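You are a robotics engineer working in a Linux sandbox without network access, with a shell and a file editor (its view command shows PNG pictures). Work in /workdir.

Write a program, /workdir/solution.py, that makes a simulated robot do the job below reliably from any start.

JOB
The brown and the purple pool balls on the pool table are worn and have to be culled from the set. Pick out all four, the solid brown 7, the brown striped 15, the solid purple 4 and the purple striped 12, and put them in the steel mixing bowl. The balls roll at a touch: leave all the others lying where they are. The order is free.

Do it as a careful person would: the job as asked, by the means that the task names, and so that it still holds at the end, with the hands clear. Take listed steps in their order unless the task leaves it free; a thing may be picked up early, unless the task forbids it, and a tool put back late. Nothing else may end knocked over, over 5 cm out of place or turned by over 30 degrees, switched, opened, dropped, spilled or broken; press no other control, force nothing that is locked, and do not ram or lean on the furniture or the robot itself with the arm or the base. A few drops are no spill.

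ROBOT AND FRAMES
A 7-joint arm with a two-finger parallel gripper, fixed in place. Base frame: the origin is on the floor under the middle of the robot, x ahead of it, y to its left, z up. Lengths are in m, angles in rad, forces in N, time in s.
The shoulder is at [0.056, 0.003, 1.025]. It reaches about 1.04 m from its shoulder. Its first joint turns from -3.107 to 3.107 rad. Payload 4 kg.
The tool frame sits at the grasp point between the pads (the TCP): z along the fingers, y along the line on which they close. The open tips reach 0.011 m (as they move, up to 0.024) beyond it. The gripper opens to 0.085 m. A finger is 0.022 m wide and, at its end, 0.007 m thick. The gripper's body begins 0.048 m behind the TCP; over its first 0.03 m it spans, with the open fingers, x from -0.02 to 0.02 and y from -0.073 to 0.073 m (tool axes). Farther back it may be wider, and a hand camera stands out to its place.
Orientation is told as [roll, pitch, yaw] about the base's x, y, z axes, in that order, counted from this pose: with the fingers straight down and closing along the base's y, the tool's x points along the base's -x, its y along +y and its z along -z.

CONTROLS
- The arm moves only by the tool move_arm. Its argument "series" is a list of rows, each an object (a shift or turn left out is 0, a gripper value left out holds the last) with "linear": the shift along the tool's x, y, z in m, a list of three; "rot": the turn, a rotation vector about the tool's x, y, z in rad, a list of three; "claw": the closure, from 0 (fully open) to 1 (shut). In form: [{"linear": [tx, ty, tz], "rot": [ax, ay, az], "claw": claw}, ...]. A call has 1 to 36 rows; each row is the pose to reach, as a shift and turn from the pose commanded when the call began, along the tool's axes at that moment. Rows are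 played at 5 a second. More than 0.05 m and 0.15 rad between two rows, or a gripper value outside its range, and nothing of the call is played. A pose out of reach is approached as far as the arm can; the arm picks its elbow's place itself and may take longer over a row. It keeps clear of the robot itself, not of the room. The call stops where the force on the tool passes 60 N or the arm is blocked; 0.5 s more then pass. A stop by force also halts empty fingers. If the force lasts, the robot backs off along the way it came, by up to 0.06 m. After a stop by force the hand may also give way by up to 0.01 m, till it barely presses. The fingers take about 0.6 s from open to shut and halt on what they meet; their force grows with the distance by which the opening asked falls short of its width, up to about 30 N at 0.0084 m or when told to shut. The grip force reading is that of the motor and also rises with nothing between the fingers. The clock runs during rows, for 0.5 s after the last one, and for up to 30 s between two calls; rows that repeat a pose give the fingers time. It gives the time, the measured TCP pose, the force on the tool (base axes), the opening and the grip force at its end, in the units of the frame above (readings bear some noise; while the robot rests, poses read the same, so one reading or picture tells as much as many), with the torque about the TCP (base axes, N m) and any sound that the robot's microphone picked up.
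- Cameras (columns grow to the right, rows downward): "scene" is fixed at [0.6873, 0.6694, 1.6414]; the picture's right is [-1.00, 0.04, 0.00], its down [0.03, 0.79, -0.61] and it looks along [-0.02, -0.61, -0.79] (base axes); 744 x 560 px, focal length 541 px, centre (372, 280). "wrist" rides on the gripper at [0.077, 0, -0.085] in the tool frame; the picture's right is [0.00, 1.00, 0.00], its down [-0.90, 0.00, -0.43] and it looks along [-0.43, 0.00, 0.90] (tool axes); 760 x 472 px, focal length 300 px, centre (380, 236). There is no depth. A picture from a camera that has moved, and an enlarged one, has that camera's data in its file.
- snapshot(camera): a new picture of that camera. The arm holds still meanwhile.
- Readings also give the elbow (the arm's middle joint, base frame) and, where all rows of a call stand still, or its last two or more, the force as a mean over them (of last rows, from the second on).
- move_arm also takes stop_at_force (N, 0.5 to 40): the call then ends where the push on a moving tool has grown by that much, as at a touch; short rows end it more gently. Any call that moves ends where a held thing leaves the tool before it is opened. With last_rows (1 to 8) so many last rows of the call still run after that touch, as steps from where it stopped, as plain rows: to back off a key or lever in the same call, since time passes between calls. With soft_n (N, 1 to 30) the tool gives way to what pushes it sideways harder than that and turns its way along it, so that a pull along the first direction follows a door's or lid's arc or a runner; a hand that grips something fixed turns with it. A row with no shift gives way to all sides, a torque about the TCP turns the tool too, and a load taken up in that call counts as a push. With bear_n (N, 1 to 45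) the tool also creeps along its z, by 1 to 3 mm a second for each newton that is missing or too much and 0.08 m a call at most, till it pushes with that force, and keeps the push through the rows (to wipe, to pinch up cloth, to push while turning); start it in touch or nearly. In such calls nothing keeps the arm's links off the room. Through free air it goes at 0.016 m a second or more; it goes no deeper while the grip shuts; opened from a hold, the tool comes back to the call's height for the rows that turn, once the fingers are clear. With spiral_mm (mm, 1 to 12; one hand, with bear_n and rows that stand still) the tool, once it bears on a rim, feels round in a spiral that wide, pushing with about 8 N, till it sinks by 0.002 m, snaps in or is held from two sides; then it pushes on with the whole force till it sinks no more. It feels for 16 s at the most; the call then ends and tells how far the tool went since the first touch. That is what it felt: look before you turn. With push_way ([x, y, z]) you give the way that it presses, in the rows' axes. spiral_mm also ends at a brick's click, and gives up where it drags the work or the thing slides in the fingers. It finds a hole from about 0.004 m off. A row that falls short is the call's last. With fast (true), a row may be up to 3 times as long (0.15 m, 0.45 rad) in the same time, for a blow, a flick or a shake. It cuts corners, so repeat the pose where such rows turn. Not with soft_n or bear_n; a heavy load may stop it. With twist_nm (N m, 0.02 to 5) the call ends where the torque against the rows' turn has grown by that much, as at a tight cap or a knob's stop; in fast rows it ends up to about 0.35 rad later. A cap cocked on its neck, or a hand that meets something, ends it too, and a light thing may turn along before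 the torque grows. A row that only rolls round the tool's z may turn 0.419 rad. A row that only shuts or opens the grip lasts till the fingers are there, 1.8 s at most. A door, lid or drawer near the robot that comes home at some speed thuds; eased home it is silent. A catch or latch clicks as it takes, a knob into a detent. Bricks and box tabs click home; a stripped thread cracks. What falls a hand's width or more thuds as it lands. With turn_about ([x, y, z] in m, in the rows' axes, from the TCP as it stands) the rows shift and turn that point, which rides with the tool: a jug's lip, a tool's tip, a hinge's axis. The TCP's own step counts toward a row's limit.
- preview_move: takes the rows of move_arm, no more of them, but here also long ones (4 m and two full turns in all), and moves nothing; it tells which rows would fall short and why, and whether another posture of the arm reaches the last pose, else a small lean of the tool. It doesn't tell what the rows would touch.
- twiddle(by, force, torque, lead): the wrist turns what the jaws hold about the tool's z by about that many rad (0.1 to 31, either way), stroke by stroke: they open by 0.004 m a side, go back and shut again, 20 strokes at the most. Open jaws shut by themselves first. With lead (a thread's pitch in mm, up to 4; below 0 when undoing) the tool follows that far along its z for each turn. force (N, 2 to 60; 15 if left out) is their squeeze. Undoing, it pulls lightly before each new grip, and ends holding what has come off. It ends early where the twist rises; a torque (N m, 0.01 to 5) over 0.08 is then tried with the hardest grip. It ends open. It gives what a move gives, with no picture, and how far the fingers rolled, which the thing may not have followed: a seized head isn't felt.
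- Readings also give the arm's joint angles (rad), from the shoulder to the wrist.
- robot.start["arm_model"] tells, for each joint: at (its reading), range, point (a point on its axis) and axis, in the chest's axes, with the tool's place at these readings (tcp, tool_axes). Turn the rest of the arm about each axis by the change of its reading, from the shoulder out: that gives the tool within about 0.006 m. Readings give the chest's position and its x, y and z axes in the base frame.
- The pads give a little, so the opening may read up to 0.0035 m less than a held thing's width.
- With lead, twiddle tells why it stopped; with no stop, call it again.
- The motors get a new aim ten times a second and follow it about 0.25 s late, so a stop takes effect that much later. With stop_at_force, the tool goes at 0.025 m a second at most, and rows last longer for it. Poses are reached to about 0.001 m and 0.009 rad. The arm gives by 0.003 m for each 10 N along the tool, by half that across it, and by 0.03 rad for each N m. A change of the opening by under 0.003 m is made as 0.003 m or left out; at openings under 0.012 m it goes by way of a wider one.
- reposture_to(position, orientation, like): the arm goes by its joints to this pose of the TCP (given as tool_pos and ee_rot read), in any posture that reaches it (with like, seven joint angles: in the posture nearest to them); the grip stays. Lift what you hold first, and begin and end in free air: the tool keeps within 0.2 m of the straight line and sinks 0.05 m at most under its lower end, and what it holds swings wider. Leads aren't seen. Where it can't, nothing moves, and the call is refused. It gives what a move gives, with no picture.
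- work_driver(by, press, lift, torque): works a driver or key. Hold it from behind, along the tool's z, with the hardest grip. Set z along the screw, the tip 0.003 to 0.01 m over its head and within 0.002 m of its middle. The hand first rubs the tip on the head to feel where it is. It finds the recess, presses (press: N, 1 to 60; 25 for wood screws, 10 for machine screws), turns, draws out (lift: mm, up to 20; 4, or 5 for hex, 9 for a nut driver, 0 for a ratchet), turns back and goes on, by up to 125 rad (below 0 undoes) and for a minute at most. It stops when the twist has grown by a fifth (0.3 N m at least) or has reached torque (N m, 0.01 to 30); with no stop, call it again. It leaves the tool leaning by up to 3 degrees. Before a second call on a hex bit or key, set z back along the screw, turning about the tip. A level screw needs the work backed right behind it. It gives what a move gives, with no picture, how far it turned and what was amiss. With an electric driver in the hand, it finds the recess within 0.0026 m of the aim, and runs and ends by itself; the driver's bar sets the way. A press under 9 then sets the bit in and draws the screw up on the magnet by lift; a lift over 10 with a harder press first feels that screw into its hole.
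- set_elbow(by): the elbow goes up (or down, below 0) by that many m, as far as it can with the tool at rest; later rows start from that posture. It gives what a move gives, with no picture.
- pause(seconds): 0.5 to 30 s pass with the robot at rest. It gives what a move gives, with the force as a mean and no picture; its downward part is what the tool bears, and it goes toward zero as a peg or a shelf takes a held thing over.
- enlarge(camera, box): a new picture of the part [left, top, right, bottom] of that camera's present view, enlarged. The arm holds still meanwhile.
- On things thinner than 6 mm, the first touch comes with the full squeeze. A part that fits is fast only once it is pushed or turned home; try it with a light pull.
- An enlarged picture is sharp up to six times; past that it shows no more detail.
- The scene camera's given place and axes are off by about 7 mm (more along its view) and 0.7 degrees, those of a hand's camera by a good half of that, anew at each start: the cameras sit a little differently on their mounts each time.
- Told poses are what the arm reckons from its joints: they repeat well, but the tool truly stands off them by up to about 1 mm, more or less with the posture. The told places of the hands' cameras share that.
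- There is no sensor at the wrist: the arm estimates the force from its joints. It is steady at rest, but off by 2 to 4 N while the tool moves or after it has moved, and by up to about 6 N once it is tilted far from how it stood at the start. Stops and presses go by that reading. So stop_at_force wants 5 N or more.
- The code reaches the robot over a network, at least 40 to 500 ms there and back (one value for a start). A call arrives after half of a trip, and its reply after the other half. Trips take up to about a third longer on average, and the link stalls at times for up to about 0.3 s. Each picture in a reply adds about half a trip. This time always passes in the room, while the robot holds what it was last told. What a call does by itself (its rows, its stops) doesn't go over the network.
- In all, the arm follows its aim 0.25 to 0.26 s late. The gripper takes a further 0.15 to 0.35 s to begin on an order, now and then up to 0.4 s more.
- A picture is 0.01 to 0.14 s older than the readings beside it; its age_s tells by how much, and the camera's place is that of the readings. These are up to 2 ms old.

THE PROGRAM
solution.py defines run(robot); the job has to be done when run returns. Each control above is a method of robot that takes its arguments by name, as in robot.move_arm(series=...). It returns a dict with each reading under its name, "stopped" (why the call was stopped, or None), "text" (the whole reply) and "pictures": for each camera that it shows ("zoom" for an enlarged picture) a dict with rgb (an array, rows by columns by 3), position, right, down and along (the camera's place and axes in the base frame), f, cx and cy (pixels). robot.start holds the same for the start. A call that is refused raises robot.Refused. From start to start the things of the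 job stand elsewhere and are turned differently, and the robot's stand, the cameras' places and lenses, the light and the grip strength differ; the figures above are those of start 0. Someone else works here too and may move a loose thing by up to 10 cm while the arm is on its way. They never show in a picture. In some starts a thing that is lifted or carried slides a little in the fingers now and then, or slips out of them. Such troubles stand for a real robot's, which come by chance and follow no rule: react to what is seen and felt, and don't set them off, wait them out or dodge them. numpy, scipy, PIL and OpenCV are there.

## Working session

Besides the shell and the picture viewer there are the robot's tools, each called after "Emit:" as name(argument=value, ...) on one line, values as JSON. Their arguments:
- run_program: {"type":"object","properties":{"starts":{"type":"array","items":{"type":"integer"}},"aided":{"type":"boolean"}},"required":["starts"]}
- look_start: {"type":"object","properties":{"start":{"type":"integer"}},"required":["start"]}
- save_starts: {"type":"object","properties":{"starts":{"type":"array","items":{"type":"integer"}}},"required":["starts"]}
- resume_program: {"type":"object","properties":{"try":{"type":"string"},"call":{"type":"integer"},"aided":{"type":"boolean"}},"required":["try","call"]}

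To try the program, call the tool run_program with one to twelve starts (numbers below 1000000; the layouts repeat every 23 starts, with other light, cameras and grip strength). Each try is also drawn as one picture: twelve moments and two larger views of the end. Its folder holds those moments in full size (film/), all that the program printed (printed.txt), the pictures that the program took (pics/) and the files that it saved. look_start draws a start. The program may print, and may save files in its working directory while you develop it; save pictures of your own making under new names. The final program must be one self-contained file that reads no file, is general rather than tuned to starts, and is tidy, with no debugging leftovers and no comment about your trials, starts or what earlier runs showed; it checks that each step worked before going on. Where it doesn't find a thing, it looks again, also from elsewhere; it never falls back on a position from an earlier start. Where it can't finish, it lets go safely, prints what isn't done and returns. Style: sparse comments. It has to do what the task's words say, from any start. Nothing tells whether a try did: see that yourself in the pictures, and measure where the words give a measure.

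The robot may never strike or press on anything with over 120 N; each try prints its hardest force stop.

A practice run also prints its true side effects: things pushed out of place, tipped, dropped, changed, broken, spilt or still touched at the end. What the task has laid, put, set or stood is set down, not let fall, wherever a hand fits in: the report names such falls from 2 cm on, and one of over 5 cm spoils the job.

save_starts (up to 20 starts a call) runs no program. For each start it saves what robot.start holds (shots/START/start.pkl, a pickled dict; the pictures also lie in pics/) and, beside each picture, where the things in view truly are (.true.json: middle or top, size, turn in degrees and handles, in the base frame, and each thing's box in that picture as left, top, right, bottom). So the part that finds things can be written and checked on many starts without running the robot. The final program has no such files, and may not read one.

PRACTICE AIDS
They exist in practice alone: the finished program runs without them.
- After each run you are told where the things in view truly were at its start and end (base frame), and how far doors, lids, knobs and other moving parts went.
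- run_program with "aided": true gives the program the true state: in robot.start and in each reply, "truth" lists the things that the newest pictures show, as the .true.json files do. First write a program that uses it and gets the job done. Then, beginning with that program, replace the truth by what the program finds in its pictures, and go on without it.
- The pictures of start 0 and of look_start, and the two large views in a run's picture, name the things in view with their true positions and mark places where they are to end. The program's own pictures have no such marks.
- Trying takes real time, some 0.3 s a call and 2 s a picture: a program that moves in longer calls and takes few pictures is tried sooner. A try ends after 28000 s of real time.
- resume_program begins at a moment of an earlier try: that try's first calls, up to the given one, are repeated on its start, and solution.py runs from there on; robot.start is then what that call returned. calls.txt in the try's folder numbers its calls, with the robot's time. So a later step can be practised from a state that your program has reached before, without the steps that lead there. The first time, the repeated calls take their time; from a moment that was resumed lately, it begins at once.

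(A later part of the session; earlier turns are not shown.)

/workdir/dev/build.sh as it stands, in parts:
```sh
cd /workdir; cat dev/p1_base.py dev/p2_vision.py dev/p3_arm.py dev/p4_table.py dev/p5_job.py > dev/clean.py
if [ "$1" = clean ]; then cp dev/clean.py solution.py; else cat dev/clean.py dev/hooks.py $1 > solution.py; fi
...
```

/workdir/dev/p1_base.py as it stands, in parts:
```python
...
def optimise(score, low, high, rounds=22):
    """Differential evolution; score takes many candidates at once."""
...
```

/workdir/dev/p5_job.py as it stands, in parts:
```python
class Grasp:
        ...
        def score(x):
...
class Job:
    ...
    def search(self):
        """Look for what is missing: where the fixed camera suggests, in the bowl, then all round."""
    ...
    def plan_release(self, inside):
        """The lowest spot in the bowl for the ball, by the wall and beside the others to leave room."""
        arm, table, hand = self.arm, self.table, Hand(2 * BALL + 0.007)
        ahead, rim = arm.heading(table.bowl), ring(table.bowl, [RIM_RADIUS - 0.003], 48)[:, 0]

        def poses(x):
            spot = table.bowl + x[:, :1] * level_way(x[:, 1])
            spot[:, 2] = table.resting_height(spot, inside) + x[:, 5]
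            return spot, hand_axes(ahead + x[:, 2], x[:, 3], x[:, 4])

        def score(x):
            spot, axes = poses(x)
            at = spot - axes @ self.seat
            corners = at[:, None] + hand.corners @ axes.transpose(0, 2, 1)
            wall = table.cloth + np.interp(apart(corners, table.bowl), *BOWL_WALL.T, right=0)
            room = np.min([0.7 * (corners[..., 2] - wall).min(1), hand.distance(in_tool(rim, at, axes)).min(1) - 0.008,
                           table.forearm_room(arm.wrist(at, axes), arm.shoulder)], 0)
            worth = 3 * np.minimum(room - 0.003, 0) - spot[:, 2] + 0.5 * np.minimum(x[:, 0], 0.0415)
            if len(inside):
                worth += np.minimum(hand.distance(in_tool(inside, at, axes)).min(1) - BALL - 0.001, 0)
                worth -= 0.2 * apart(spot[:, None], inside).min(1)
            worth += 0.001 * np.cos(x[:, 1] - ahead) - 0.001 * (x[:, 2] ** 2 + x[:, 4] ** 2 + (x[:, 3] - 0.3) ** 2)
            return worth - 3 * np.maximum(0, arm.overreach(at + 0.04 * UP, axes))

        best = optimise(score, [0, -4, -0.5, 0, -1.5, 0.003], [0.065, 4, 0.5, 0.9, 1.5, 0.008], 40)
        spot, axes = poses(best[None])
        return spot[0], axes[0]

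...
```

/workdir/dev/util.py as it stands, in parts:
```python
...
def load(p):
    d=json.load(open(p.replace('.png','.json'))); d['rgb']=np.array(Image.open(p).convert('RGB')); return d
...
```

```bash
cd /workdir; grep -v "look n" runs/013_start44/trace.txt | cut -c1-260; echo; grep -v "look n" runs/013_start110/trace.txt | cut -c1-260
```

```text
[  2   9.2] reposture_to
[  9  26.1] get_bearings mount [ 2.5 -4.3  7.8  6.6  3.3  0.6] level 0.7977 balls 16 ['blu', 'bro', 'bro', 'gre', 'gre', 'ora', 'ora', 'pla', 'pla', 'pla', 'pur', 'pur', 'red', 'red', 'yel', 'yel'] bowl [842.  295.8 892.1] cpu 10.7
[  9  26.1] choose brown [685.  -76.5] firm True room 10.2 seat [1.  0.  1.7] ang [-7. 14. -0.] exit [ 0.  0. 50.] cpu 1.0
[ 15  53.9] take held [0.9 0.  1.4] err [-0.1  0.  -0.3] w 0.0568 q [0.026, 0.846, 0.269, 1.459, -0.349, 0.627, 0.267] cpu 0.9
[ 18  60.7] find_seat held [ 0.5 -0.   1.4] w 0.0568 cpu 0.1
[ 18  60.7] look_into_bowl bowl [842.  294.9] [] cpu 0.8
[ 18  60.7] plan_release spot [39.  14.3 35.6] ang [21. 30. -0.] cpu 0.7
[ 20  65.9] find_seat held [0.6 0.  1.6] w 0.0568 cpu 0.1
[ 23  79.2] choose purple [ 813.4 -264.8] firm True room 10.1 seat [1.6 0.  1.7] ang [-19.  14.  -0.] exit [ 0.  0. 50.] cpu 0.3
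[ 29  95.3] take held [1.  0.  2.2] err [-0.5  0.   0.5] w 0.0568 q [-0.295, 1.306, 0.288, 0.382, -0.298, 1.218, 0.068] cpu 0.8
[ 32 103.0] find_seat held [-1.1 -0.   6.3] w 0.0568 cpu 0.1
[ 32 103.0] look_into_bowl bowl [841.9 295.1] [('bro', [39.0, 14.0, 33.0])] cpu 0.6
[ 32 103.0] plan_release spot [ 16.4 -39.3  35.7] ang [ 15.  24. -64.] cpu 0.6
[ 34 108.2] find_seat held [-1.4  0.   6.8] w 0.0568 cpu 0.1
[ 37 121.0] choose brown [ 909.8 -108.8] firm False room 9.5 seat [-4.   0.  13.2] ang [  6.  37. -28.] exit [-86.6  50.    4. ] cpu 4.8
[ 43 141.7] take held [-4.1  0.  13.7] err [-0.   0.   0.5] w 0.0572 q [-0.201, 1.166, -0.017, 0.834, -0.318, 0.552, 1.026] cpu 1.5
[ 45 145.1] find_seat held [-4.7 -0.  14.7] w 0.0572 cpu 0.1
[ 49 151.8] choose brown [823.5 -59.2] firm True room 10.1 seat [1.5 0.  1.7] ang [-4. 14.  0.] exit [ 0.  0. 50.] cpu 2.1
[ 55 168.3] take held [1.4 0.  1.9] err [-0.1  0.   0.2] w 0.0568 q [0.038, 1.171, 0.396, 0.723, -0.419, 1.051, 0.168] cpu 1.0
[ 58 175.4] find_seat held [ 1.  -0.   2.2] w 0.0568 cpu 0.1
[ 58 175.4] look_into_bowl bowl [842.4 295.2] [('bro', [37.0, 18.0, 33.0]), ('pur', [21.0, -38.0, 33.0])] cpu 0.6
[ 58 175.4] plan_release spot [-24.4  31.   36.7] ang [30. 20. 53.] cpu 0.6
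[ 60 180.3] find_seat held [ 1.1 -0.   2.2] w 0.0568 cpu 0.1
[ 63 193.3] choose purple [940.6 -55.9] firm False room 6.8 seat [-7.2  0.  16. ] ang [ 29.  45. -41.] exit [-99.9   5.2   4. ] cpu 5.7
[ 72 219.0] take held [-7.7 -0.  17.1] err [-0.5 -0.   1.1] w 0.0572 q [-0.3, 1.306, -0.246, 0.623, -0.473, 0.707, 1.815] cpu 1.7
[ 74 222.4] find_seat held [-9.   0.  18.4] w 0.0572 cpu 0.1
[ 78 229.0] choose purple [841.5 -51.2] firm True room 10.2 seat [1.1 0.  1.7] ang [-4. 14. -0.] exit [ 0.  0. 50.] cpu 1.6
[ 84 250.8] take held [ 1.1 -0.   2.2] err [-0.  -0.   0.5] w 0.0568 q [0.047, 1.236, 0.473, 0.581, -0.49, 1.133, 0.155] cpu 1.1
[ 87 257.6] find_seat held [-2.2 -0.   8.4] w 0.0568 cpu 0.1
[ 87 257.6] look_into_bowl bowl [842.4 295.1] [('pur', [21.0, -37.0, 33.0]), ('bro', [37.0, 18.0, 33.0]), ('bro', [-20.0, 35.0, 33.0])] cpu 0.7
[ 87 257.6] plan_release spot [-60.6  -2.9  56.7] ang [16. 13. 13.] cpu 0.6
[ 89 261.9] find_seat held [-2.2 -0.   8.5] w 0.0568 cpu 0.1
[ 94 275.7] look_into_bowl bowl [842.3 294.9] [('pur', [-41.0, -13.0, 33.0]), ('pur', [14.0, -31.0, 33.0]), ('bro', [-18.0, 39.0, 33.0]), ('bro', [36.0, 20.0, 33.0])] cpu 0.6

[  2   8.3] reposture_to
[  9  22.3] get_bearings mount [ 1.6 -3.8  5.1  1.9  3.8 -0.6] level 0.7989 balls 17 ['blu', 'bro', 'bro', 'bro', 'gre', 'gre', 'ora', 'ora', 'pla', 'pla', 'pla', 'pur', 'pur', 'red', 'red', 'yel', 'yel'] bowl [484.  581.7 893.3] cpu 10.7
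[  9  22.3] choose brown [653.1 354.8] firm True room 10.2 seat [1.  0.  1.7] ang [31. 14. -0.] exit [ 0.  0. 50.] cpu 2.6
[ 15  43.9] take held [ 1.3 -0.   1.4] err [ 0.3 -0.  -0.4] w 0.0568 q [0.37, 0.995, -0.368, 1.166, 0.438, 0.799, -0.276] cpu 0.8
[ 18  49.8] find_seat held [ 0.9 -0.   1.5] w 0.0568 cpu 0.1
[ 18  49.8] look_into_bowl bowl [481.9 580.2] [] cpu 0.5
[ 18  49.8] plan_release spot [24.7 33.4 35.6] ang [53. 17.  1.] cpu 0.6
[ 20  54.2] find_seat held [ 0.6 -0.   1.9] w 0.0568 cpu 0.1
[ 23  65.5] choose purple [852.1 250.9] firm True room 9.5 seat [1.  0.  1.7] ang [18. 20. -0.] exit [ 0.  0. 50.] cpu 0.3
[ 29  78.2] take held [-0.5  0.   3.3] err [-1.5  0.   1.5] w 0.0568 q [0.257, 1.349, -0.354, 0.333, 0.374, 1.131, -0.07] cpu 0.9
[ 32  85.1] find_seat held [-0.5 -0.   3.3] w 0.0568 cpu 0.1
[ 32  85.1] look_into_bowl bowl [482.2 580.9] [('bro', [26.0, 33.0, 33.0])] cpu 0.8
[ 32  85.1] plan_release spot [-32.1  26.3  35.6] ang [29. 16. 48.] cpu 0.6
[ 34  89.9] find_seat held [-0.6 -0.   3.4] w 0.0568 cpu 0.1
[ 37 101.2] choose brown [792.4 496.2] firm False room 10.0 seat [-3.6  0.  12.7] ang [ 50.  32. -30.] exit [-96.6 -25.9   4. ] cpu 9.1
[ 43 123.1] take held [-4.1 -0.  13.3] err [-0.5 -0.   0.6] w 0.0572 q [0.452, 1.398, -0.675, 0.339, 0.546, 0.937, 0.764] cpu 1.0
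[ 45 126.1] find_seat held [-4.8 -0.  14.3] w 0.0572 cpu 0.1
[ 49 130.8] choose brown [696.5 469.6] firm True room 10.2 seat [1.  0.  1.7] ang [36. 14.  0.] exit [ 0.  0. 50.] cpu 3.4
[ 55 145.6] take held [ 0.3 -0.   2.7] err [-0.7 -0.   1. ] w 0.0568 q [0.562, 1.293, -0.403, 0.452, 0.421, 1.183, -0.11] cpu 1.0
[ 58 151.4] find_seat held [-0.1 -0.   2.8] w 0.0568 cpu 0.1
[ 58 151.4] look_into_bowl bowl [482.4 581. ] [('bro', [32.0, 30.0, 33.0]), ('pur', [-26.0, 30.0, 33.0])] cpu 0.6
[ 58 151.4] plan_release spot [-30.1 -28.6  35.6] ang [53.  2.  7.] cpu 0.5
[ 60 154.5] find_seat held [ 0.1 -0.   2.6] w 0.0568 cpu 0.1
[ 63 165.8] choose purple [776.8 555.4] firm False room 7.1 seat [-6.9  0.  15.7] ang [15. 45. 39.] exit [-74.3 -66.9   4. ] cpu 10.1
[ 69 188.8] take held [-7.4  0.  15.7] err [-0.5  0.   0.1] w 0.0572 q [0.798, 1.29, 0.08, 0.628, 0.539, 0.595, -1.569] cpu 1.3
[ 71 191.7] find_seat held [-8.7 -0.  17.2] w 0.0572 cpu 0.1
[ 75 196.4] choose purple [702.7 490.2] firm True room 9.9 seat [1.4 0.  1.7] ang [37. 15.  0.] exit [ 0.  0. 50.] cpu 4.3
[ 81 212.5] take held [ 1.1 -0.   2.9] err [-0.3 -0.   1.1] w 0.0568 q [0.581, 1.36, -0.555, 0.321, 0.572, 1.236, -0.106] cpu 1.0
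[ 84 218.1] find_seat held [ 0.9 -0.   2.9] w 0.0568 cpu 0.1
[ 84 218.1] look_into_bowl bowl [477.2 576.5] [('bro', [-24.0, -33.0, 33.0]), ('bro', [41.0, 14.0, 33.0]), ('pur', [-15.0, 25.0, 33.0])] cpu 0.8
[ 84 218.1] plan_release spot [ 32.7 -43.2  47.2] ang [29.  1. 82.] cpu 0.7
[ 86 224.0] find_seat held [ 0.7 -0.   3.4] w 0.0568 cpu 0.1
[ 86 224.0] TROUBLE in put_in_bowl the bowl may have been moved
[ 89 230.2] find_seat held [ 0.6 -0.   3.1] w 0.0568 cpu 0.1
[ 89 230.2] look_into_bowl bowl [477.3 577. ] [('bro', [-24.0, -33.0, 33.0]), ('bro', [41.0, 14.0, 33.0]), ('pur', [-16.0, 24.0, 33.0])] cpu 0.9
[ 89 230.2] plan_release spot [ 33.5 -42.7  47.3] ang [ 82.   2. -43.] cpu 0.6
[ 91 235.0] find_seat held [ 0.3 -0.   3.4] w 0.0568 cpu 0.1
[ 96 249.0] look_into_bowl bowl [476.8 576.4] [('pur', [27.0, -33.0, 33.0]), ('pur', [-24.0, 36.0, 33.0]), ('bro', [-31.0, -22.0, 33.0]), ('bro', [32.0, 27.0, 33.0])] cpu 0.5
```

```bash
cd /workdir; grep "STOP\|TROUBLE\|moved \[(" runs/013*/trace.txt | cut -c1-250
```

```text
runs/013_start103/trace.txt:[ 39 113.4] look n 11/15 bias [ 0.6  0.6 -0.9] at [ 932.6 -110.   869.6] moved [('plain', 2.5)] cpu 0.6
runs/013_start103/trace.txt:[ 41 117.8] look n 8/15 bias [ 0.9  0.4 -1. ] at [ 954.3 -106.6  809.6] moved [('plain', 2.3)] cpu 0.7
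runs/013_start103/trace.txt:[ 49 129.8] look n 9/15 bias [ 0.6  0.7 -1.2] at [838.6 -55.7 853.7] moved [('plain', 2.0)] cpu 0.5
runs/013_start103/trace.txt:[ 51 135.9] look n 4/15 bias [ 0.8  0.6 -0.7] at [864.3 -52.2 856.6] moved [('plain', 2.0)] cpu 0.6
runs/013_start103/trace.txt:[ 53 140.1] look n 3/15 bias [ 1.1  0.6 -0.6] at [873.5 -53.1 798. ] moved [('plain', 2.0)] cpu 0.8
runs/013_start103/trace.txt:[ 65 177.3] look n 11/14 bias [ 0.9  0.6 -0.9] at [957.8 -44.2 875.3] moved [('plain', 2.6)] cpu 0.7
runs/013_start103/trace.txt:[ 67 182.2] look n 9/14 bias [ 1.1  0.2 -0.9] at [981.6 -54.6 812.5] moved [('plain', 2.3)] cpu 0.7
runs/013_start103/trace.txt:[ 75 193.6] look n 11/14 bias [ 1.1  1.3 -1.5] at [846.8 -29.2 851.1] moved [('plain', 2.5)] cpu 0.5
runs/013_start103/trace.txt:[ 77 200.0] look n 4/14 bias [ 1.2  0.9 -0.8] at [877.4 -47.4 856.5] moved [('plain', 2.5)] cpu 0.5
runs/013_start103/trace.txt:[ 79 204.2] look n 3/14 bias [ 1.4  0.8 -0.5] at [889.7 -46.9 798.6] moved [('plain', 2.5)] cpu 0.3
runs/013_start105/trace.txt:[ 79 206.6] look n 5/14 bias [ 0.2 -1.3 -0.7] at [703.6 619.8 798.3] moved [('plain', 2.0)] cpu 0.4
runs/013_start106/trace.txt:[ 39 130.3] look n 13/15 bias [ 0.3 -0.7 -1. ] at [978.1 -10.6 873.2] moved [('plain', 3.0)] cpu 0.8
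runs/013_start106/trace.txt:[ 41 136.3] look n 9/15 bias [ 0.2 -0.5 -0.8] at [1001.7   -8.9  811.3] moved [('green', 16.5), ('plain', 2.4)] cpu 0.6
runs/013_start106/trace.txt:[ 49 151.6] look n 9/15 bias [-0.3  0.5 -0.2] at [875.8  37.5 850.3] moved [('plain', 2.5)] cpu 0.6
runs/013_start106/trace.txt:[ 51 158.6] look n 5/15 bias [ 0.2 -0.2  0.3] at [905.4  40.1 858.6] moved [('plain', 2.8)] cpu 0.7
runs/013_start106/trace.txt:[ 53 164.0] look n 3/15 bias [ 0.2 -0.2 -0.2] at [920.3  40.1 798.3] moved [('plain', 2.8)] cpu 0.5
runs/013_start106/trace.txt:[ 65 207.4] look n 11/14 bias [ 0.2 -0.4 -0.1] at [996.5  38.2 877.5] moved [('plain', 3.0)] cpu 0.7
runs/013_start106/trace.txt:[ 67 213.8] look n 10/14 bias [ 0.2 -0.4 -1.5] at [1027.6   38.   811.3] moved [('plain', 2.5)] cpu 0.6
runs/013_start106/trace.txt:[ 75 229.2] look n 11/14 bias [ 0.4  0.4 -0.1] at [878.1  37.4 837.3] moved [('plain', 2.1)] cpu 0.5
runs/013_start106/trace.txt:[ 77 235.9] look n 6/14 bias [ 0.4 -0.7 -0.6] at [920.6  42.6 856.7] moved [('plain', 2.6)] cpu 0.5
runs/013_start106/trace.txt:[ 79 241.1] look n 4/14 bias [ 0.6 -0.6 -0.3] at [938.1  43.6 799.6] moved [('plain', 2.5)] cpu 0.5
runs/013_start107/trace.txt:[ 77 195.7] look n 6/15 bias [-0.2  1.1 -0.1] at [ 546.  -688.6  858.4] moved [('plain', 2.0)] cpu 0.6
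runs/013_start108/trace.txt:[ 41 115.9] look n 8/13 bias [-0.2 -0.2 -0.2] at [953.5  -9.1 811.2] moved [('green', 16.5)] cpu 0.4
runs/013_start108/trace.txt:[ 49 127.3] look n 8/13 bias [-0.2 -0.6 -0.7] at [835.1  36.6 856.1] moved [('green', 18.4)] cpu 0.6
runs/013_start108/trace.txt:[ 51 133.3] look n 3/13 bias [-0.1 -0.5 -0.1] at [860.3  39.  858.1] moved [('green', 18.4)] cpu 0.7
runs/013_start108/trace.txt:[ 53 137.6] look n 3/13 bias [-0.3 -0.6  0.1] at [869.7  39.5 800. ] moved [('green', 18.4)] cpu 0.5
runs/013_start108/trace.txt:[ 65 175.1] look n 9/12 bias [-0.5  0.2 -0.4] at [958.5  31.1 877.2] moved [('green', 18.4)] cpu 0.7
runs/013_start110/trace.txt:[ 39 115.1] look n 11/15 bias [ 2.   1.  -0.6] at [777.4 479.3 872.4] moved [('plain', 2.0)] cpu 0.5
runs/013_start110/trace.txt:[ 65 180.1] look n 11/14 bias [ 2.3  0.1 -0.6] at [747.8 541.4 877. ] moved [('plain', 2.0)] cpu 0.7
runs/013_start110/trace.txt:[ 86 224.0] TROUBLE in put_in_bowl the bowl may have been moved
runs/013_start21/trace.txt:[ 39 116.0] look n 11/15 bias [-0.5  0.3 -1.5] at [ 884.  -110.4  871.1] moved [('plain', 2.4)] cpu 0.5
runs/013_start21/trace.txt:[ 49 133.3] look n 8/14 bias [-0.4  0.4 -1.6] at [786.4 -62.1 858. ] moved [('plain', 2.0)] cpu 0.7
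runs/013_start21/trace.txt:[ 51 139.7] look n 3/14 bias [-0.8 -0.3 -0.5] at [810.9 -60.9 859.2] moved [('plain', 2.0)] cpu 0.5
runs/013_start21/trace.txt:[ 53 144.1] look n 2/14 bias [-0.9 -0.1 -0.3] at [820.1 -61.2 800.8] moved [('plain', 2.0)] cpu 0.5
runs/013_start21/trace.txt:[ 65 181.9] look n 11/14 bias [-0.4 -0.5 -0.8] at [908.4 -44.  877.3] moved [('plain', 2.5)] cpu 0.6
runs/013_start21/trace.txt:[ 67 186.9] look n 9/14 bias [-0.4 -0.5 -0.8] at [930.9 -57.3 813.6] moved [('plain', 2.0)] cpu 0.5
runs/013_start44/trace.txt:[ 78 229.0] look n 11/13 bias [ 1.4  0.8 -0.4] at [797.9 -69.5 852.8] moved [('plain', 2.1)] cpu 0.7
runs/013_start44/trace.txt:[ 80 236.2] look n 4/13 bias [1.8 0.6 0.2] at [831.5 -50.9 857.3] moved [('plain', 2.2)] cpu 0.6
runs/013_start44/trace.txt:[ 82 241.2] look n 2/13 bias [ 1.6  0.6 -0.1] at [839.8 -51.  799.3] moved [('plain', 2.2)] cpu 0.5
```

```bash
cd /workdir; python3 - <<'E'
import pickle, numpy as np
np.set_printoptions(precision=4, suppress=True, linewidth=200)
L=pickle.load(open('runs/013_start110/log.pkl','rb'))
for i,(n,k,r) in enumerate(L):
    if 56<=i<=66 or 82<=i<=96:
        t=[(x['name'] if 'name' in x else x.get('what'),x.get('middle') or x.get('top'),x.get('turn')) for x in r.get('truth',[]) if 'bowl' in str(x)] if isinstance(r.get('truth'),list) else r.get('truth')
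        print(i+1,n,len(k.get('series',[])),r.get('time'),r.get('tool_pos'),r.get('ee_rot'),r.get('contact_force'),r.get('gripper_width'),r.get('stopped'),t)
E
```

```text
57 move_arm 15 151.4 [0.4263, 0.5075, 0.979] [0.002, 0.327, -2.203] [-1.7, -1.3, -2.6] 0.0568 None [('mixing bowl', [0.481, 0.581, 0.774], None), ('steel mixing bowl', None, None)]
58 snapshot 0 None None None None None None [('mixing bowl', [0.481, 0.581, 0.774], None), ('steel mixing bowl', None, None)]
59 move_arm 6 154.5 [0.451, 0.5519, 0.9548] [-0.005, 0.042, -2.344] [-1.4, -2.3, -2.3] 0.0568 None [('mixing bowl', [0.481, 0.581, 0.774], None), ('steel mixing bowl', None, None)]
60 snapshot 0 None None None None None None [('mixing bowl', [0.481, 0.581, 0.774], None), ('steel mixing bowl', None, None)]
61 move_arm 20 161.3 [0.4513, 0.5515, 0.8094] [-0.005, 0.042, -2.344] [-0.9, 1.3, -1.6] 0.0568 None [('mixing bowl', [0.481, 0.581, 0.774], None), ('steel mixing bowl', None, None)]
62 move_arm 4 163.0 [0.451, 0.5517, 0.8097] [-0.007, 0.042, -2.344] [-0.8, 1.4, -0.7] 0.0644 None [('mixing bowl', [0.481, 0.581, 0.774], None), ('steel mixing bowl', None, None)]
63 move_arm 11 165.8 [0.451, 0.5522, 0.9544] [-0.007, 0.042, -2.344] [-0.8, -0.6, -1.2] 0.0644 None [('mixing bowl', [0.481, 0.581, 0.774], None), ('steel mixing bowl', None, None)]
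64 move_arm 18 180.1 [0.7455, 0.5413, 0.8776] [-0.559, 0.581, 2.559] [-2.8, -0.4, 0.0] 0.0644 None [('mixing bowl', [0.481, 0.581, 0.774], None), ('steel mixing bowl', None, None)]
65 snapshot 0 None None None None None None [('mixing bowl', [0.481, 0.581, 0.774], None)]
66 move_arm 12 184.8 [0.7689, 0.5493, 0.8146] [-0.559, 0.581, 2.559] [-1.6, -0.9, -1.5] 0.0644 None [('mixing bowl', [0.481, 0.581, 0.774], None)]
67 snapshot 0 None None None None None None [('mixing bowl', [0.481, 0.581, 0.774], None)]
83 move_arm 15 218.1 [0.4265, 0.5082, 0.979] [0.002, 0.326, -2.201] [0.3, -1.6, -3.1] 0.0568 None [('mixing bowl', [0.476, 0.576, 0.774], None), ('steel mixing bowl', None, None)]
84 snapshot 0 None None None None None None [('mixing bowl', [0.476, 0.576, 0.774], None), ('steel mixing bowl', None, None)]
85 move_arm 19 224.0 [0.5042, 0.5287, 0.953] [-0.011, 0.009, 2.201] [-0.9, -1.8, -2.2] 0.0568 None [('mixing bowl', [0.476, 0.576, 0.774], None), ('steel mixing bowl', None, None)]
86 snapshot 0 None None None None None None [('mixing bowl', [0.476, 0.576, 0.774], None), ('steel mixing bowl', None, None)]
87 pause 0 225.8 [0.5042, 0.5287, 0.9535] [-0.012, 0.009, 2.201] [-0.9, -1.7, -2.2] 0.0568 None [('mixing bowl', [0.476, 0.576, 0.774], None), ('steel mixing bowl', None, None)]
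88 move_arm 19 230.2 [0.4224, 0.5024, 0.9815] [0.005, 0.333, -2.201] [-0.1, -1.6, -2.9] 0.0568 None [('mixing bowl', [0.476, 0.576, 0.774], None), ('steel mixing bowl', None, None)]
89 snapshot 0 None None None None None None [('mixing bowl', [0.476, 0.576, 0.774], None), ('steel mixing bowl', None, None)]
90 move_arm 14 235.0 [0.51, 0.5327, 0.9546] [0.033, 0.028, -0.956] [-1.8, -2.5, -1.7] 0.0568 None [('mixing bowl', [0.476, 0.576, 0.774], None), ('steel mixing bowl', None, None)]
91 snapshot 0 None None None None None None [('mixing bowl', [0.476, 0.576, 0.774], None), ('steel mixing bowl', None, None)]
92 move_arm 18 241.3 [0.5102, 0.5319, 0.8224] [0.033, 0.028, -0.956] [-1.9, -1.8, -1.5] 0.0568 None [('mixing bowl', [0.476, 0.576, 0.774], None), ('steel mixing bowl', None, None)]
93 move_arm 4 243.0 [0.5101, 0.532, 0.8225] [0.033, 0.028, -0.956] [-2.1, -0.6, -0.4] 0.0644 None [('mixing bowl', [0.476, 0.576, 0.774], None), ('steel mixing bowl', None, None)]
94 move_arm 10 245.6 [0.5099, 0.5324, 0.9548] [0.033, 0.028, -0.956] [-1.1, -1.0, -2.1] 0.0644 None [('mixing bowl', [0.476, 0.576, 0.774], None), ('steel mixing bowl', None, None)]
95 move_arm 14 249.0 [0.4226, 0.5023, 0.9814] [0.001, 0.328, -2.201] [-1.3, -0.7, -1.5] 0.0644 None [('mixing bowl', [0.476, 0.576, 0.774], None), ('steel mixing bowl', None, None)]
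96 snapshot 0 None None None None None None [('mixing bowl', [0.476, 0.576, 0.774], None), ('steel mixing bowl', None, None)]
97 move_arm 4 251.0 [0.4219, 0.5028, 1.0721] [0.001, 0.328, -2.199] [-2.3, -0.1, -1.1] 0.0644 None [('mixing bowl', [0.476, 0.576, 0.774], None), ('steel mixing bowl', None, None)]
```

```bash
cd /workdir; python3 - <<'E'
import pickle, numpy as np
np.set_printoptions(precision=4, suppress=True, linewidth=200)
L=pickle.load(open('runs/013_start110/log.pkl','rb'))
print(L[60][2]['truth'])
for i,(n,k,r) in enumerate(L):
    if 63<=i<=84:
        t=[(x['name'] if 'name' in x else x.get('what'),x.get('middle') or x.get('top')) for x in r.get('truth',[]) if 'bowl' in str(x)]
        print(i+1,n,len(k.get('series',[])),r.get('time'),r.get('tool_pos'),r.get('ee_rot'),r.get('contact_force'),r.get('elbow'),r.get('stopped'),t)
E
ls runs/013_start110 runs/013_start110/film
```

```text
[{'name': 'pool ball', 'centre': [0.512, 0.61, 0.803], 'size': [0.057, 0.057, 0.057], 'yaw': -157.0, 'tilt': 11, 'foot_top_z': [0.767, 0.838]}, {'name': 'mixing bowl', 'top': [0.481, 0.581, 0.774], 'size': [0.089, 0.089], 'yaw': 135.0}, {'name': 'pool ball', 'centre': [0.455, 0.61, 0.803], 'size': [0.057, 0.057, 0.057], 'yaw': 74.0, 'tilt': 15, 'foot_top_z': [0.766, 0.839]}, {'name': 'pool ball', 'centre': [0.451, 0.552, 0.806], 'size': [0.057, 0.057, 0.057], 'yaw': 121.0, 'tilt': 12, 'foot_top_z': [0.771, 0.842]}, {'name': 'pool ball', 'centre': [0.774, 0.554, 0.799], 'size': [0.057, 0.057, 0.057], 'yaw': -5.0, 'tilt': 0, 'foot_top_z': [0.77, 0.827]}, {'name': 'steel mixing bowl', 'centre': [0.481, 0.581, 0.832], 'size': [0.26, 0.256, 0.125], 'yaw': 135.0, 'tilt': 0, 'foot_top_z': [0.77, 0.895]}, {'name': 'pool ball', 'centre': [0.758, 0.613, 0.799], 'size': [0.057, 0.057, 0.057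], 'yaw': 95.0, 'tilt': 0, 'foot_top_z': [0.77, 0.827]}, {'name': 'pool ball', 'centre': [0.742, 0.672, 0.799], 'size': [0.057, 0.057, 0.057], 'yaw': 8.0, 'tilt': 0, 'foot_top_z': [0.77, 0.827]}, {'name': 'pool ball', 'centre': [0.801, 0.656, 0.799], 'size': [0.057, 0.057, 0.057], 'yaw': -175.0, 'tilt': 0, 'foot_top_z': [0.77, 0.827]}, {'name': 'pool ball', 'centre': [0.817, 0.597, 0.799], 'size': [0.057, 0.057, 0.057], 'yaw': 157.0, 'tilt': 0, 'foot_top_z': [0.77, 0.827]}, {'name': 'pool ball', 'centre': [0.806, 0.436, 0.799], 'size': [0.057, 0.057, 0.057], 'yaw': 17.0, 'tilt': 0, 'foot_top_z': [0.77, 0.827]}, {'name': 'pool ball', 'centre': [0.833, 0.538, 0.799], 'size': [0.057, 0.057, 0.057], 'yaw': -131.0, 'tilt': 0, 'foot_top_z': [0.77, 0.827]}, {'name': 'pool ball', 'centre': [0.86, 0.64, 0.799], 'size': [0.057, 0.057, 0.057], 'yaw': -67.0, 'tilt': 0, 'foot_top_z': [0.77, 0.827]}, {'name': 'pool ball', 'centre': [0.876, 0.581, 0.799], 'size': [0.057, 0.057, 0.057], 'yaw': 168.0, 'tilt': 0, 'foot_top_z': [0.77, 0.827]}, {'name': 'pool ball', 'centre': [0.892, 0.522, 0.799], 'size': [0.057, 0.057, 0.057], 'yaw': -81.0, 'tilt': 0, 'foot_top_z': [0.77, 0.827]}]
64 move_arm 18 180.1 [0.7455, 0.5413, 0.8776] [-0.559, 0.581, 2.559] [-2.8, -0.4, 0.0] [0.3232, 0.277, 1.202] None [('mixing bowl', [0.481, 0.581, 0.774]), ('steel mixing bowl', None)]
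65 snapshot 0 None None None None None None [('mixing bowl', [0.481, 0.581, 0.774])]
66 move_arm 12 184.8 [0.7689, 0.5493, 0.8146] [-0.559, 0.581, 2.559] [-1.6, -0.9, -1.5] [0.3462, 0.2861, 1.1411] None [('mixing bowl', [0.481, 0.581, 0.774])]
67 snapshot 0 None None None None None None [('mixing bowl', [0.481, 0.581, 0.774])]
68 move_arm 2 187.0 [0.7689, 0.5493, 0.815] [-0.559, 0.581, 2.557] [-1.8, -0.9, -1.3] [0.3462, 0.2861, 1.1411] None [('mixing bowl', [0.481, 0.581, 0.774])]
69 move_arm 4 188.8 [0.7688, 0.5493, 0.815] [-0.559, 0.581, 2.559] [-1.8, -0.9, -1.2] [0.3462, 0.2861, 1.1411] None [('mixing bowl', [0.481, 0.581, 0.774])]
70 move_arm 12 191.7 [0.6949, 0.4821, 0.819] [-0.559, 0.58, 2.559] [-2.0, 1.5, -3.9] [0.278, 0.2921, 1.2359] None [('mixing bowl', [0.481, 0.581, 0.774]), ('steel mixing bowl', None)]
71 snapshot 0 None None None None None None [('mixing bowl', [0.481, 0.581, 0.774]), ('steel mixing bowl', None)]
72 move_arm 3 193.1 [0.6947, 0.4826, 0.8157] [-0.559, 0.58, 2.559] [-1.9, -0.5, -2.4] [0.278, 0.294, 1.2331] None [('mixing bowl', [0.481, 0.581, 0.774]), ('steel mixing bowl', None)]
73 move_arm 4 194.8 [0.6947, 0.4827, 0.8157] [-0.559, 0.58, 2.559] [-2.1, -0.8, -1.7] [0.278, 0.294, 1.2331] None [('mixing bowl', [0.481, 0.581, 0.774]), ('steel mixing bowl', None)]
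74 move_arm 5 196.4 [0.6574, 0.4724, 0.8545] [-0.56, 0.583, 2.557] [-1.0, -2.1, -4.0] [0.2401, 0.2879, 1.274] None [('mixing bowl', [0.476, 0.577, 0.78]), ('steel mixing bowl', None)]
75 snapshot 0 None None None None None None [('mixing bowl', [0.476, 0.577, 0.78]), ('steel mixing bowl', None)]
76 move_arm 14 205.0 [0.6911, 0.4836, 0.8588] [0.002, 0.274, -2.493] [-1.7, -2.2, -1.9] [0.4, 0.2117, 1.1519] None [('mixing bowl', [0.476, 0.576, 0.774]), ('steel mixing bowl', None)]
77 snapshot 0 None None None None None None [('mixing bowl', [0.476, 0.576, 0.774]), ('steel mixing bowl', None)]
78 move_arm 11 208.8 [0.6994, 0.4881, 0.8011] [0.002, 0.272, -2.493] [-1.9, -0.6, -2.0] [0.407, 0.2208, 1.116] None [('mixing bowl', [0.476, 0.576, 0.774]), ('steel mixing bowl', None)]
79 snapshot 0 None None None None None None [('mixing bowl', [0.476, 0.576, 0.774]), ('steel mixing bowl', None)]
80 move_arm 2 211.0 [0.6993, 0.4882, 0.8015] [0.002, 0.272, -2.493] [-2.0, -0.5, -1.9] [0.407, 0.2208, 1.116] None [('mixing bowl', [0.476, 0.576, 0.774]), ('steel mixing bowl', None)]
81 move_arm 4 212.5 [0.6993, 0.4882, 0.8015] [0.002, 0.274, -2.493] [-2.1, -0.6, 0.3] [0.4068, 0.2201, 1.1161] None [('mixing bowl', [0.476, 0.576, 0.774]), ('steel mixing bowl', None)]
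82 move_arm 7 214.5 [0.6943, 0.4853, 0.8498] [0.002, 0.272, -2.493] [-0.9, 0.1, -3.0] [0.4001, 0.2179, 1.142] None [('mixing bowl', [0.476, 0.576, 0.774]), ('steel mixing bowl', None)]
83 move_arm 15 218.1 [0.4265, 0.5082, 0.979] [0.002, 0.326, -2.201] [0.3, -1.6, -3.1] [0.284, 0.1359, 1.3539] None [('mixing bowl', [0.476, 0.576, 0.774]), ('steel mixing bowl', None)]
84 snapshot 0 None None None None None None [('mixing bowl', [0.476, 0.576, 0.774]), ('steel mixing bowl', None)]
85 move_arm 19 224.0 [0.5042, 0.5287, 0.953] [-0.011, 0.009, 2.201] [-0.9, -1.8, -2.2] [0.3159, 0.28, 1.207] None [('mixing bowl', [0.476, 0.576, 0.774]), ('steel mixing bowl', None)]
runs/013_start110:
calls.txt
film
film.png
log.pkl
pics
pics.pkl
printed.txt
solution.py
trace.txt

runs/013_start110/film:
00_0s.png
01_8s.png
02_36s.png
03_50s.png
04_71s.png
05_97s.png
06_121s.png
07_146s.png
08_163s.png
09_192s.png
10_230s.png
11_251s.png
```

View /workdir/runs/013_start110/film.png

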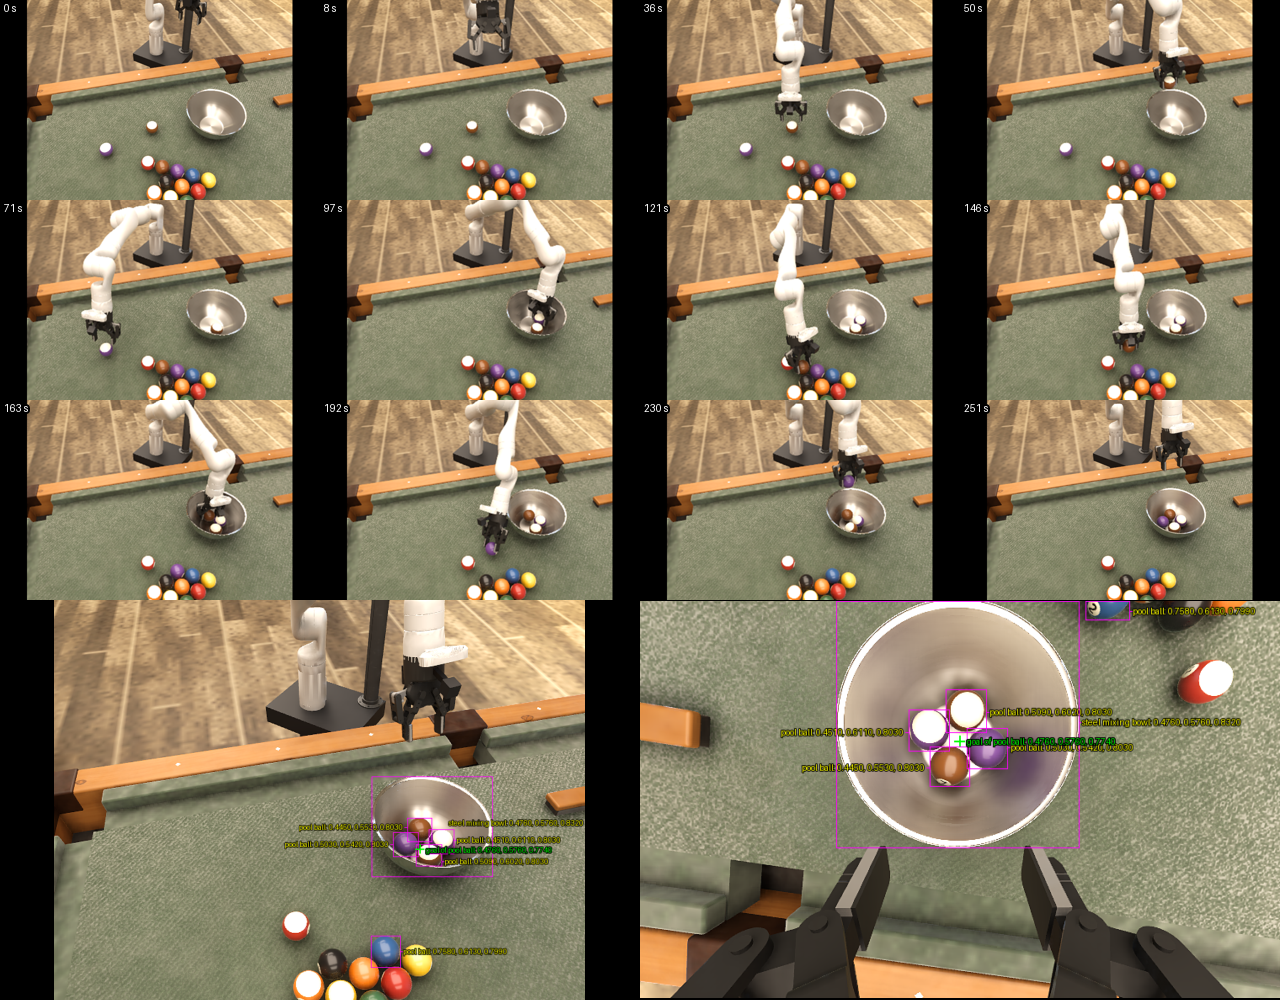

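```bash
cd /workdir; for d in runs/013*; do echo $d; grep -B2 "plan_release" $d/trace.txt | grep -v "^--" | cut -c12-200 | paste - - - | sed 's/cpu [0-9.]*//g; s/look_into_bowl bowl \[[^]]*\]//; s/find_seat//; s/w 0.05[0-9]*//' | tail -2; done
```

```text
runs/013_start101
  held [ 1.1 -0.   2.8]  	  [('pur', [-25.0, 33.0, 33.0]), ('bro', [33.0, 19.0, 33.0])] 	 plan_release spot [-32.9 -24.2  35.6] ang [42.  8.  4.] 
  held [ 0.6 -0.   3.1]  	  [('bro', [-34.0, -24.0, 33.0]), ('pur', [-25.0, 33.0, 33.0]), ('bro', [32.0, 18.0, 33.0])] 	 plan_release spot [ 26.2 -39.5  40. ] ang [ 53.  13. -62.] 
runs/013_start102
  held [-2.7  0.  10.2]  	  [('bro', [35.0, 21.0, 33.0]), ('pur', [-24.0, 33.0, 33.0])] 	 plan_release spot [ 21.1 -35.8  35.6] ang [ 42.  18. -34.] 
  held [0.3 0.  1.9]  	  [('bro', [36.0, 21.0, 33.0]), ('bro', [24.0, -35.0, 33.0]), ('pur', [-24.0, 34.0, 33.0])] 	 plan_release spot [-33.5 -25.4  35.6] ang [ 16.   8. -18.] 
runs/013_start103
  held [ 0.6 -0.   4.4]  	  [('bro', [42.0, 17.0, 33.0]), ('pur', [18.0, -37.0, 33.0])] 	 plan_release spot [-12.4  39.6  35.6] ang [21. 21. 62.] 
  held [-3.2  0.   7.1]  	  [('bro', [-10.0, 42.0, 33.0]), ('bro', [41.0, 14.0, 33.0]), ('pur', [17.0, -38.0, 33.0])] 	 plan_release spot [-37.7  -9.4  35.6] ang [27. 14.  8.] 
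runs/013_start104
  held [ 0.5 -0.   6.3]  	  [('pur', [-23.0, 36.0, 33.0]), ('bro', [33.0, 26.0, 33.0])] 	 plan_release spot [-36.1 -20.6  35.6] ang [39. 10.  1.] 
  held [ 1.  -0.   2.5]  	  [('pur', [-23.0, 36.0, 33.0]), ('bro', [-36.0, -21.0, 33.0]), ('bro', [33.0, 26.0, 33.0])] 	 plan_release spot [ 25.6 -32.6  35.7] ang [ 67.  12. -50.] 
runs/013_start105
  held [1.6 0.  1.9]  	  [('pur', [-37.0, 19.0, 33.0]), ('bro', [17.0, 39.0, 33.0])] 	 plan_release spot [ 37.8 -16.8  35.6] ang [ 81.  16. -60.] 
  held [1.3 0.  2.6]  	  [('pur', [-37.0, 19.0, 33.0]), ('bro', [39.0, -14.0, 33.0]), ('bro', [16.0, 39.0, 33.0])] 	 plan_release spot [-20.1 -36.8  36.2] ang [66.  5.  4.] 
runs/013_start106
  held [1.2 0.  1.6]  	  [('pur', [-18.0, 37.0, 33.0]), ('bro', [37.0, 17.0, 33.0])] 	 plan_release spot [ 16.1 -37.2  35.6] ang [ 32.  15. -64.] 
  held [-0.8  0.   2.5]  	  [('bro', [20.0, -37.0, 33.0]), ('pur', [-17.0, 38.0, 33.0]), ('bro', [38.0, 18.0, 33.0])] 	 plan_release spot [-36.  -20.9  35.6] ang [23.  8. -3.] 
runs/013_start107
  held [0.3 0.  2.7]  	  [('bro', [34.0, -26.0, 33.0]), ('pur', [28.0, 32.0, 33.0])] 	 plan_release spot [-24.3 -33.1  35.7] ang [ -4.   0. -57.] 
  held [1.3 0.  2.2]  	  [('bro', [-24.0, -32.0, 33.0]), ('bro', [34.0, -26.0, 33.0]), ('pur', [27.0, 32.0, 33.0])] 	 plan_release spot [-32.3  25.9  35.8] ang [-20.   8.  16.] 
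runs/013_start108
  held [ 1.5 -0.   2.8]  	  [('pur', [23.0, -32.0, 33.0]), ('bro', [36.0, 24.0, 33.0])] 	 plan_release spot [-27.2  31.2  35.6] ang [ 4.  9. 47.] 
  held [-11.4   0.   11.9]  	  [('bro', [-25.0, 32.0, 33.0]), ('bro', [36.0, 24.0, 33.0]), ('pur', [22.0, -33.0, 33.0])] 	 plan_release spot [-35.2 -37.9  44.6] ang [37. 11.  4.] 
runs/013_start109
  held [ 1.3 -0.   2.2]  	  [('pur', [16.0, -34.0, 33.0]), ('bro', [35.0, 23.0, 33.0])] 	 plan_release spot [-22.2  35.3  35.7] ang [ 2. 12. 51.] 
  held [-6.7 -0.  12. ]  	  [('pur', [16.0, -34.0, 33.0]), ('bro', [-21.0, 35.0, 33.0]), ('bro', [36.0, 23.0, 33.0])] 	 plan_release spot [-41.1 -26.3  41.5] ang [20.  0. -9.] 
runs/013_start110
  held [ 0.9 -0.   2.9]  	  [('bro', [-24.0, -33.0, 33.0]), ('bro', [41.0, 14.0, 33.0]), ('pur', [-15.0, 25.0, 33.0])] 	 plan_release spot [ 32.7 -43.2  47.2] ang [29.  1. 82.] 
  held [ 0.6 -0.   3.1]  	  [('bro', [-24.0, -33.0, 33.0]), ('bro', [41.0, 14.0, 33.0]), ('pur', [-16.0, 24.0, 33.0])] 	 plan_release spot [ 33.5 -42.7  47.3] ang [ 82.   2. -43.] 
runs/013_start21
  held [ 0.9 -0.   2.4]  	  [('bro', [41.0, 9.0, 33.0]), ('pur', [10.0, -40.0, 33.0])] 	 plan_release spot [-9.7 40.3 38.1] ang [18. 23. 58.] 
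  held [ 0.6 -0.   2.5]  	  [('bro', [42.0, 6.0, 33.0]), ('bro', [-3.0, 42.0, 33.0]), ('pur', [10.0, -41.0, 33.0])] 	 plan_release spot [-38.2  -4.2  37.3] ang [28. 15. 19.] 
runs/013_start44
  held [ 1.  -0.   2.2]  	  [('bro', [37.0, 18.0, 33.0]), ('pur', [21.0, -38.0, 33.0])] 	 plan_release spot [-24.4  31.   36.7] ang [30. 20. 53.] 
  held [-2.2 -0.   8.4]  	  [('pur', [21.0, -37.0, 33.0]), ('bro', [37.0, 18.0, 33.0]), ('bro', [-20.0, 35.0, 33.0])] 	 plan_release spot [-60.6  -2.9  56.7] ang [16. 13. 13.] 
```

```bash
cd /workdir; python3 - <<'E'
import re
p='dev/p5_job.py'; s=open(p).read()
old="""        best = optimise(score, [0, -4, -0.5, 0, -1.5, 0.003], [0.065, 4, 0.5, 0.9, 1.5, 0.008], 40)
"""
new="""        low, high = -4, 4
        if len(inside) > 2:
            gap = table.bowl - inside.mean(0)
            low, high = np.arctan2(gap[1], gap[0]) + np.array([-0.4, 0.4])
        best = optimise(score, [0, low, -0.5, 0, -1.5, 0.003], [0.065, high, 0.5, 0.9, 1.5, 0.008], 40)
"""
assert old in s
open('dev/p5_try.py','w').write(s.replace(old,new))
E
ls shots | head -3; cat > dev/evr.py <<'E'
import sys, pickle, numpy as np, re, glob
np.set_printoptions(precision=1, suppress=True, linewidth=200)
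def load(f):
    ns={}; exec("".join(open(x).read() for x in ["p1_base.py","p2_vision.py","p3_arm.py","p4_table.py",f]),ns); return ns
class R: start=pickle.load(open(glob.glob('../shots/*/start.pkl')[0],'rb'))
cases=[]
for t in sorted(glob.glob('../runs/01[23]*/trace.txt')):
    ls=open(t).read().split('\n')
    for i,l in enumerate(ls):
        if 'plan_release' in l and 'look_into_bowl' in ls[i-1] and 'find_seat' in ls[i-2]:
            seat=np.array(re.search(r'held \[([^]]*)\]',ls[i-2]).group(1).split(),float)/1000
            m=re.search(r'bowl \[([^]]*)\] (.*) cpu',ls[i-1]); b=np.array(m.group(1).split(),float)/1000; ins=np.reshape([x[1] for x in eval(m.group(2))],(-1,3))/1000
            if len(ins)>=3: cases.append((t.split('/')[2],seat,b,ins))
mods=[load(f) for f in sys.argv[1:]]
for n,seat,b,ins in cases:
    o=[]
    for ns in mods:
        j=ns['Job'](R); j.seat=seat; j.table.bowl=np.append(b,0.893)
        sp,ax=j.plan_release(ins+[*b,0.77]); o.append((sp-[*b,0.77])*1000)
    print(n,seat*1000,*o)
E
cd dev; python3 evr.py p5_job.py p5_try.py
```

```text
0
1
10
012_start1 [2.1 0.  1.8] [ 29.1 -31.9  37.5] [ 28.4 -31.8  37.2]
012_start16 [ 0.1 -0.   4.8] [ 41.4 -31.2  44.8] [ 41.4 -31.2  44.7]
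012_start17 [0.4 0.  1.8] [-42.5 -28.6  44.1] [-42.6 -28.5  44.1]
012_start18 [1.6 0.  1.9] [ 37.3 -27.5  40.9] [ 38.3 -27.4  41.5]
012_start18 [1.6 0.  1.9] [ 37.3 -27.5  40.9] [ 38.3 -27.4  41.5]
012_start18 [1.5 0.  2. ] [ 37.8 -27.5  41. ] [ 37.1 -27.9  40.7]
012_start18 [1.4 0.  2. ] [ 37.2 -27.5  40.4] [ 37.1 -27.5  40.4]
012_start19 [ 1.3 -0.   1.8] [ 26.7 -35.5  38.5] [ 28.1 -35.6  38.8]
012_start20 [0.1 0.  2.9] [ 31.5 -34.1  39.6] [ 30.7 -34.5  39.1]
012_start22 [0.8 0.  2.1] [ 36.8 -41.8  48.7] [ 31.2 -52.2  57.8]
012_start32 [ 0.8 -0.   2.2] [ 32.3 -26.4  39.7] [ 23.1 -45.1  47.5]
012_start36 [ 0.8 -0.   2.1] [51.9 -0.2 44.8] [52.  -0.3 44.9]
012_start38 [0.2 0.  2. ] [27.  32.8 35.7] [25.7 32.7 35.6]
012_start5 [-2.6 -0.   8.7] [-58.5  -4.7  55.6] [-50.3 -33.3  54.2]
013_start101 [ 0.6 -0.   3.1] [ 26.1 -39.9  40.3] [ 26.3 -39.8  40.3]
013_start102 [0.3 0.  1.9] [-33.3 -24.9  35.6] [-34.4 -23.3  35.6]
013_start103 [-3.2  0.   7.1] [-37.9  -9.4  36.3] [-37.2  -9.5  35.6]
013_start104 [ 1.  -0.   2.5] [ 28.3 -32.1  35.7] [ 26.4 -32.   35.6]
013_start105 [1.3 0.  2.6] [-19.7 -36.6  35.6] [-19.7 -36.6  35.6]
013_start106 [-0.8  0.   2.5] [-36.  -21.   35.6] [-36.3 -22.2  35.6]
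013_start107 [1.3 0.  2.2] [-32.6  25.6  35.7] [-32.5  25.8  35.6]
013_start108 [-11.4   0.   11.9] [-35.2 -39.6  45.9] [-47.5 -21.1  44.8]
013_start109 [-6.7 -0.  12. ] [-41.4 -26.4  41.8] [-41.4 -26.4  41.8]
013_start110 [ 0.9 -0.   2.9] [ 32.4 -42.8  46.7] [  5.  -64.8  75.2]
013_start110 [ 0.6 -0.   3.1] [ 32.5 -42.6  46.9] [ 12.7 -63.7  69.2]
013_start21 [ 0.6 -0.   2.5] [-36.6  -6.   35.9] [-37.9  -4.6  35.6]
013_start44 [-2.2 -0.   8.4] [-60.8  -3.1  56.5] [-60.9  -2.2  55.6]
```

```bash
cd /workdir/dev; cat > /tmp/t.py <<'E'
import sys; sys.argv=['x','p5_job.py']
src=open('evr.py').read().split("for n,seat,b,ins in cases:")[0]; exec(src)
ns=mods[0]; real=ns['optimise']
for name in ('013_start44','012_start5','012_start22','013_start110','012_start16'):
    n,seat,b,ins=[c for c in cases if c[0]==name][0]
    def spy(score,low,high,rounds):
        x=real(score,low,high,rounds); print(name,'all',x*[1000,57.3,57.3,57.3,57.3,1000],score(x[None])*1000)
        for rmax in (0.044,0.05):
            h=list(high); h[0]=rmax; l=list(low); l[0]=0.035
            y=real(score,l,h,80); print('   ',y*[1000,57.3,57.3,57.3,57.3,1000],score(y[None])*1000)
        return x
    ns['optimise']=spy
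    j=ns['Job'](R); j.seat=seat; j.table.bowl=np.append(b,0.893); print(ins*1000); j.plan_release(ins+[*b,0.77])
E
python3 /tmp/t.py
```

```text
[[ 21. -37.  33.]
 [ 37.  18.  33.]
 [-20.  35.  33.]]
013_start44 all [ 60.8 182.9  -7.   13.1   8.8   4.6] [-817.9]
    [ 42.9 220.6 -10.3  15.8 -13.5   3. ] [-818.]
    [ 42.5 219.8  -8.9  15.8 -13.1   4. ] [-818.4]
[[-13.  33.  33.]
 [ 41.  12.  33.]
 [  5. -37.  33.]]
012_start5 all [ 58.7 184.6  14.6  12.6  35.7   6.7] [-818.]
    [ 44.  195.7  -7.9  15.1   6.    3. ] [-819.6]
    [  46.2 -164.    10.5   13.9   27.9    3.9] [-817.2]
[[-20.  29.  33.]
 [-19. -31.  33.]
 [ 37.  15.  33.]]
012_start22 all [ 55.7 -48.7 -28.6   1.9  38.1   3. ] [-809.7]
    [ 44.  -48.2   8.4  14.1  -7.9   3. ] [-826.9]
    [ 50.  -48.5 -26.2  30.6  31.    3. ] [-821.]
[[-24. -33.  33.]
 [ 41.  14.  33.]
 [-15.  25.  33.]]
013_start110 all [ 53.7 -52.9  28.6   0.  -42.4   3.1] [-808.6]
    [ 44.  -52.4  -9.4  11.5   2.2   3. ] [-824.]
    [ 50.  -52.6  -5.9  14.5 -82.1   3. ] [-818.3]
[[-16. -35.  33.]
 [-29.  25.  33.]
 [ 29.  25.  33.]]
012_start16 all [ 51.9 -37.  -28.6   2.5  32.7   3. ] [-805.7]
    [ 44.  -37.   15.8  13.7 -12.9   3. ] [-821.7]
    [ 50.  -37.  -25.4  23.7  27.2   3. ] [-811.7]
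```

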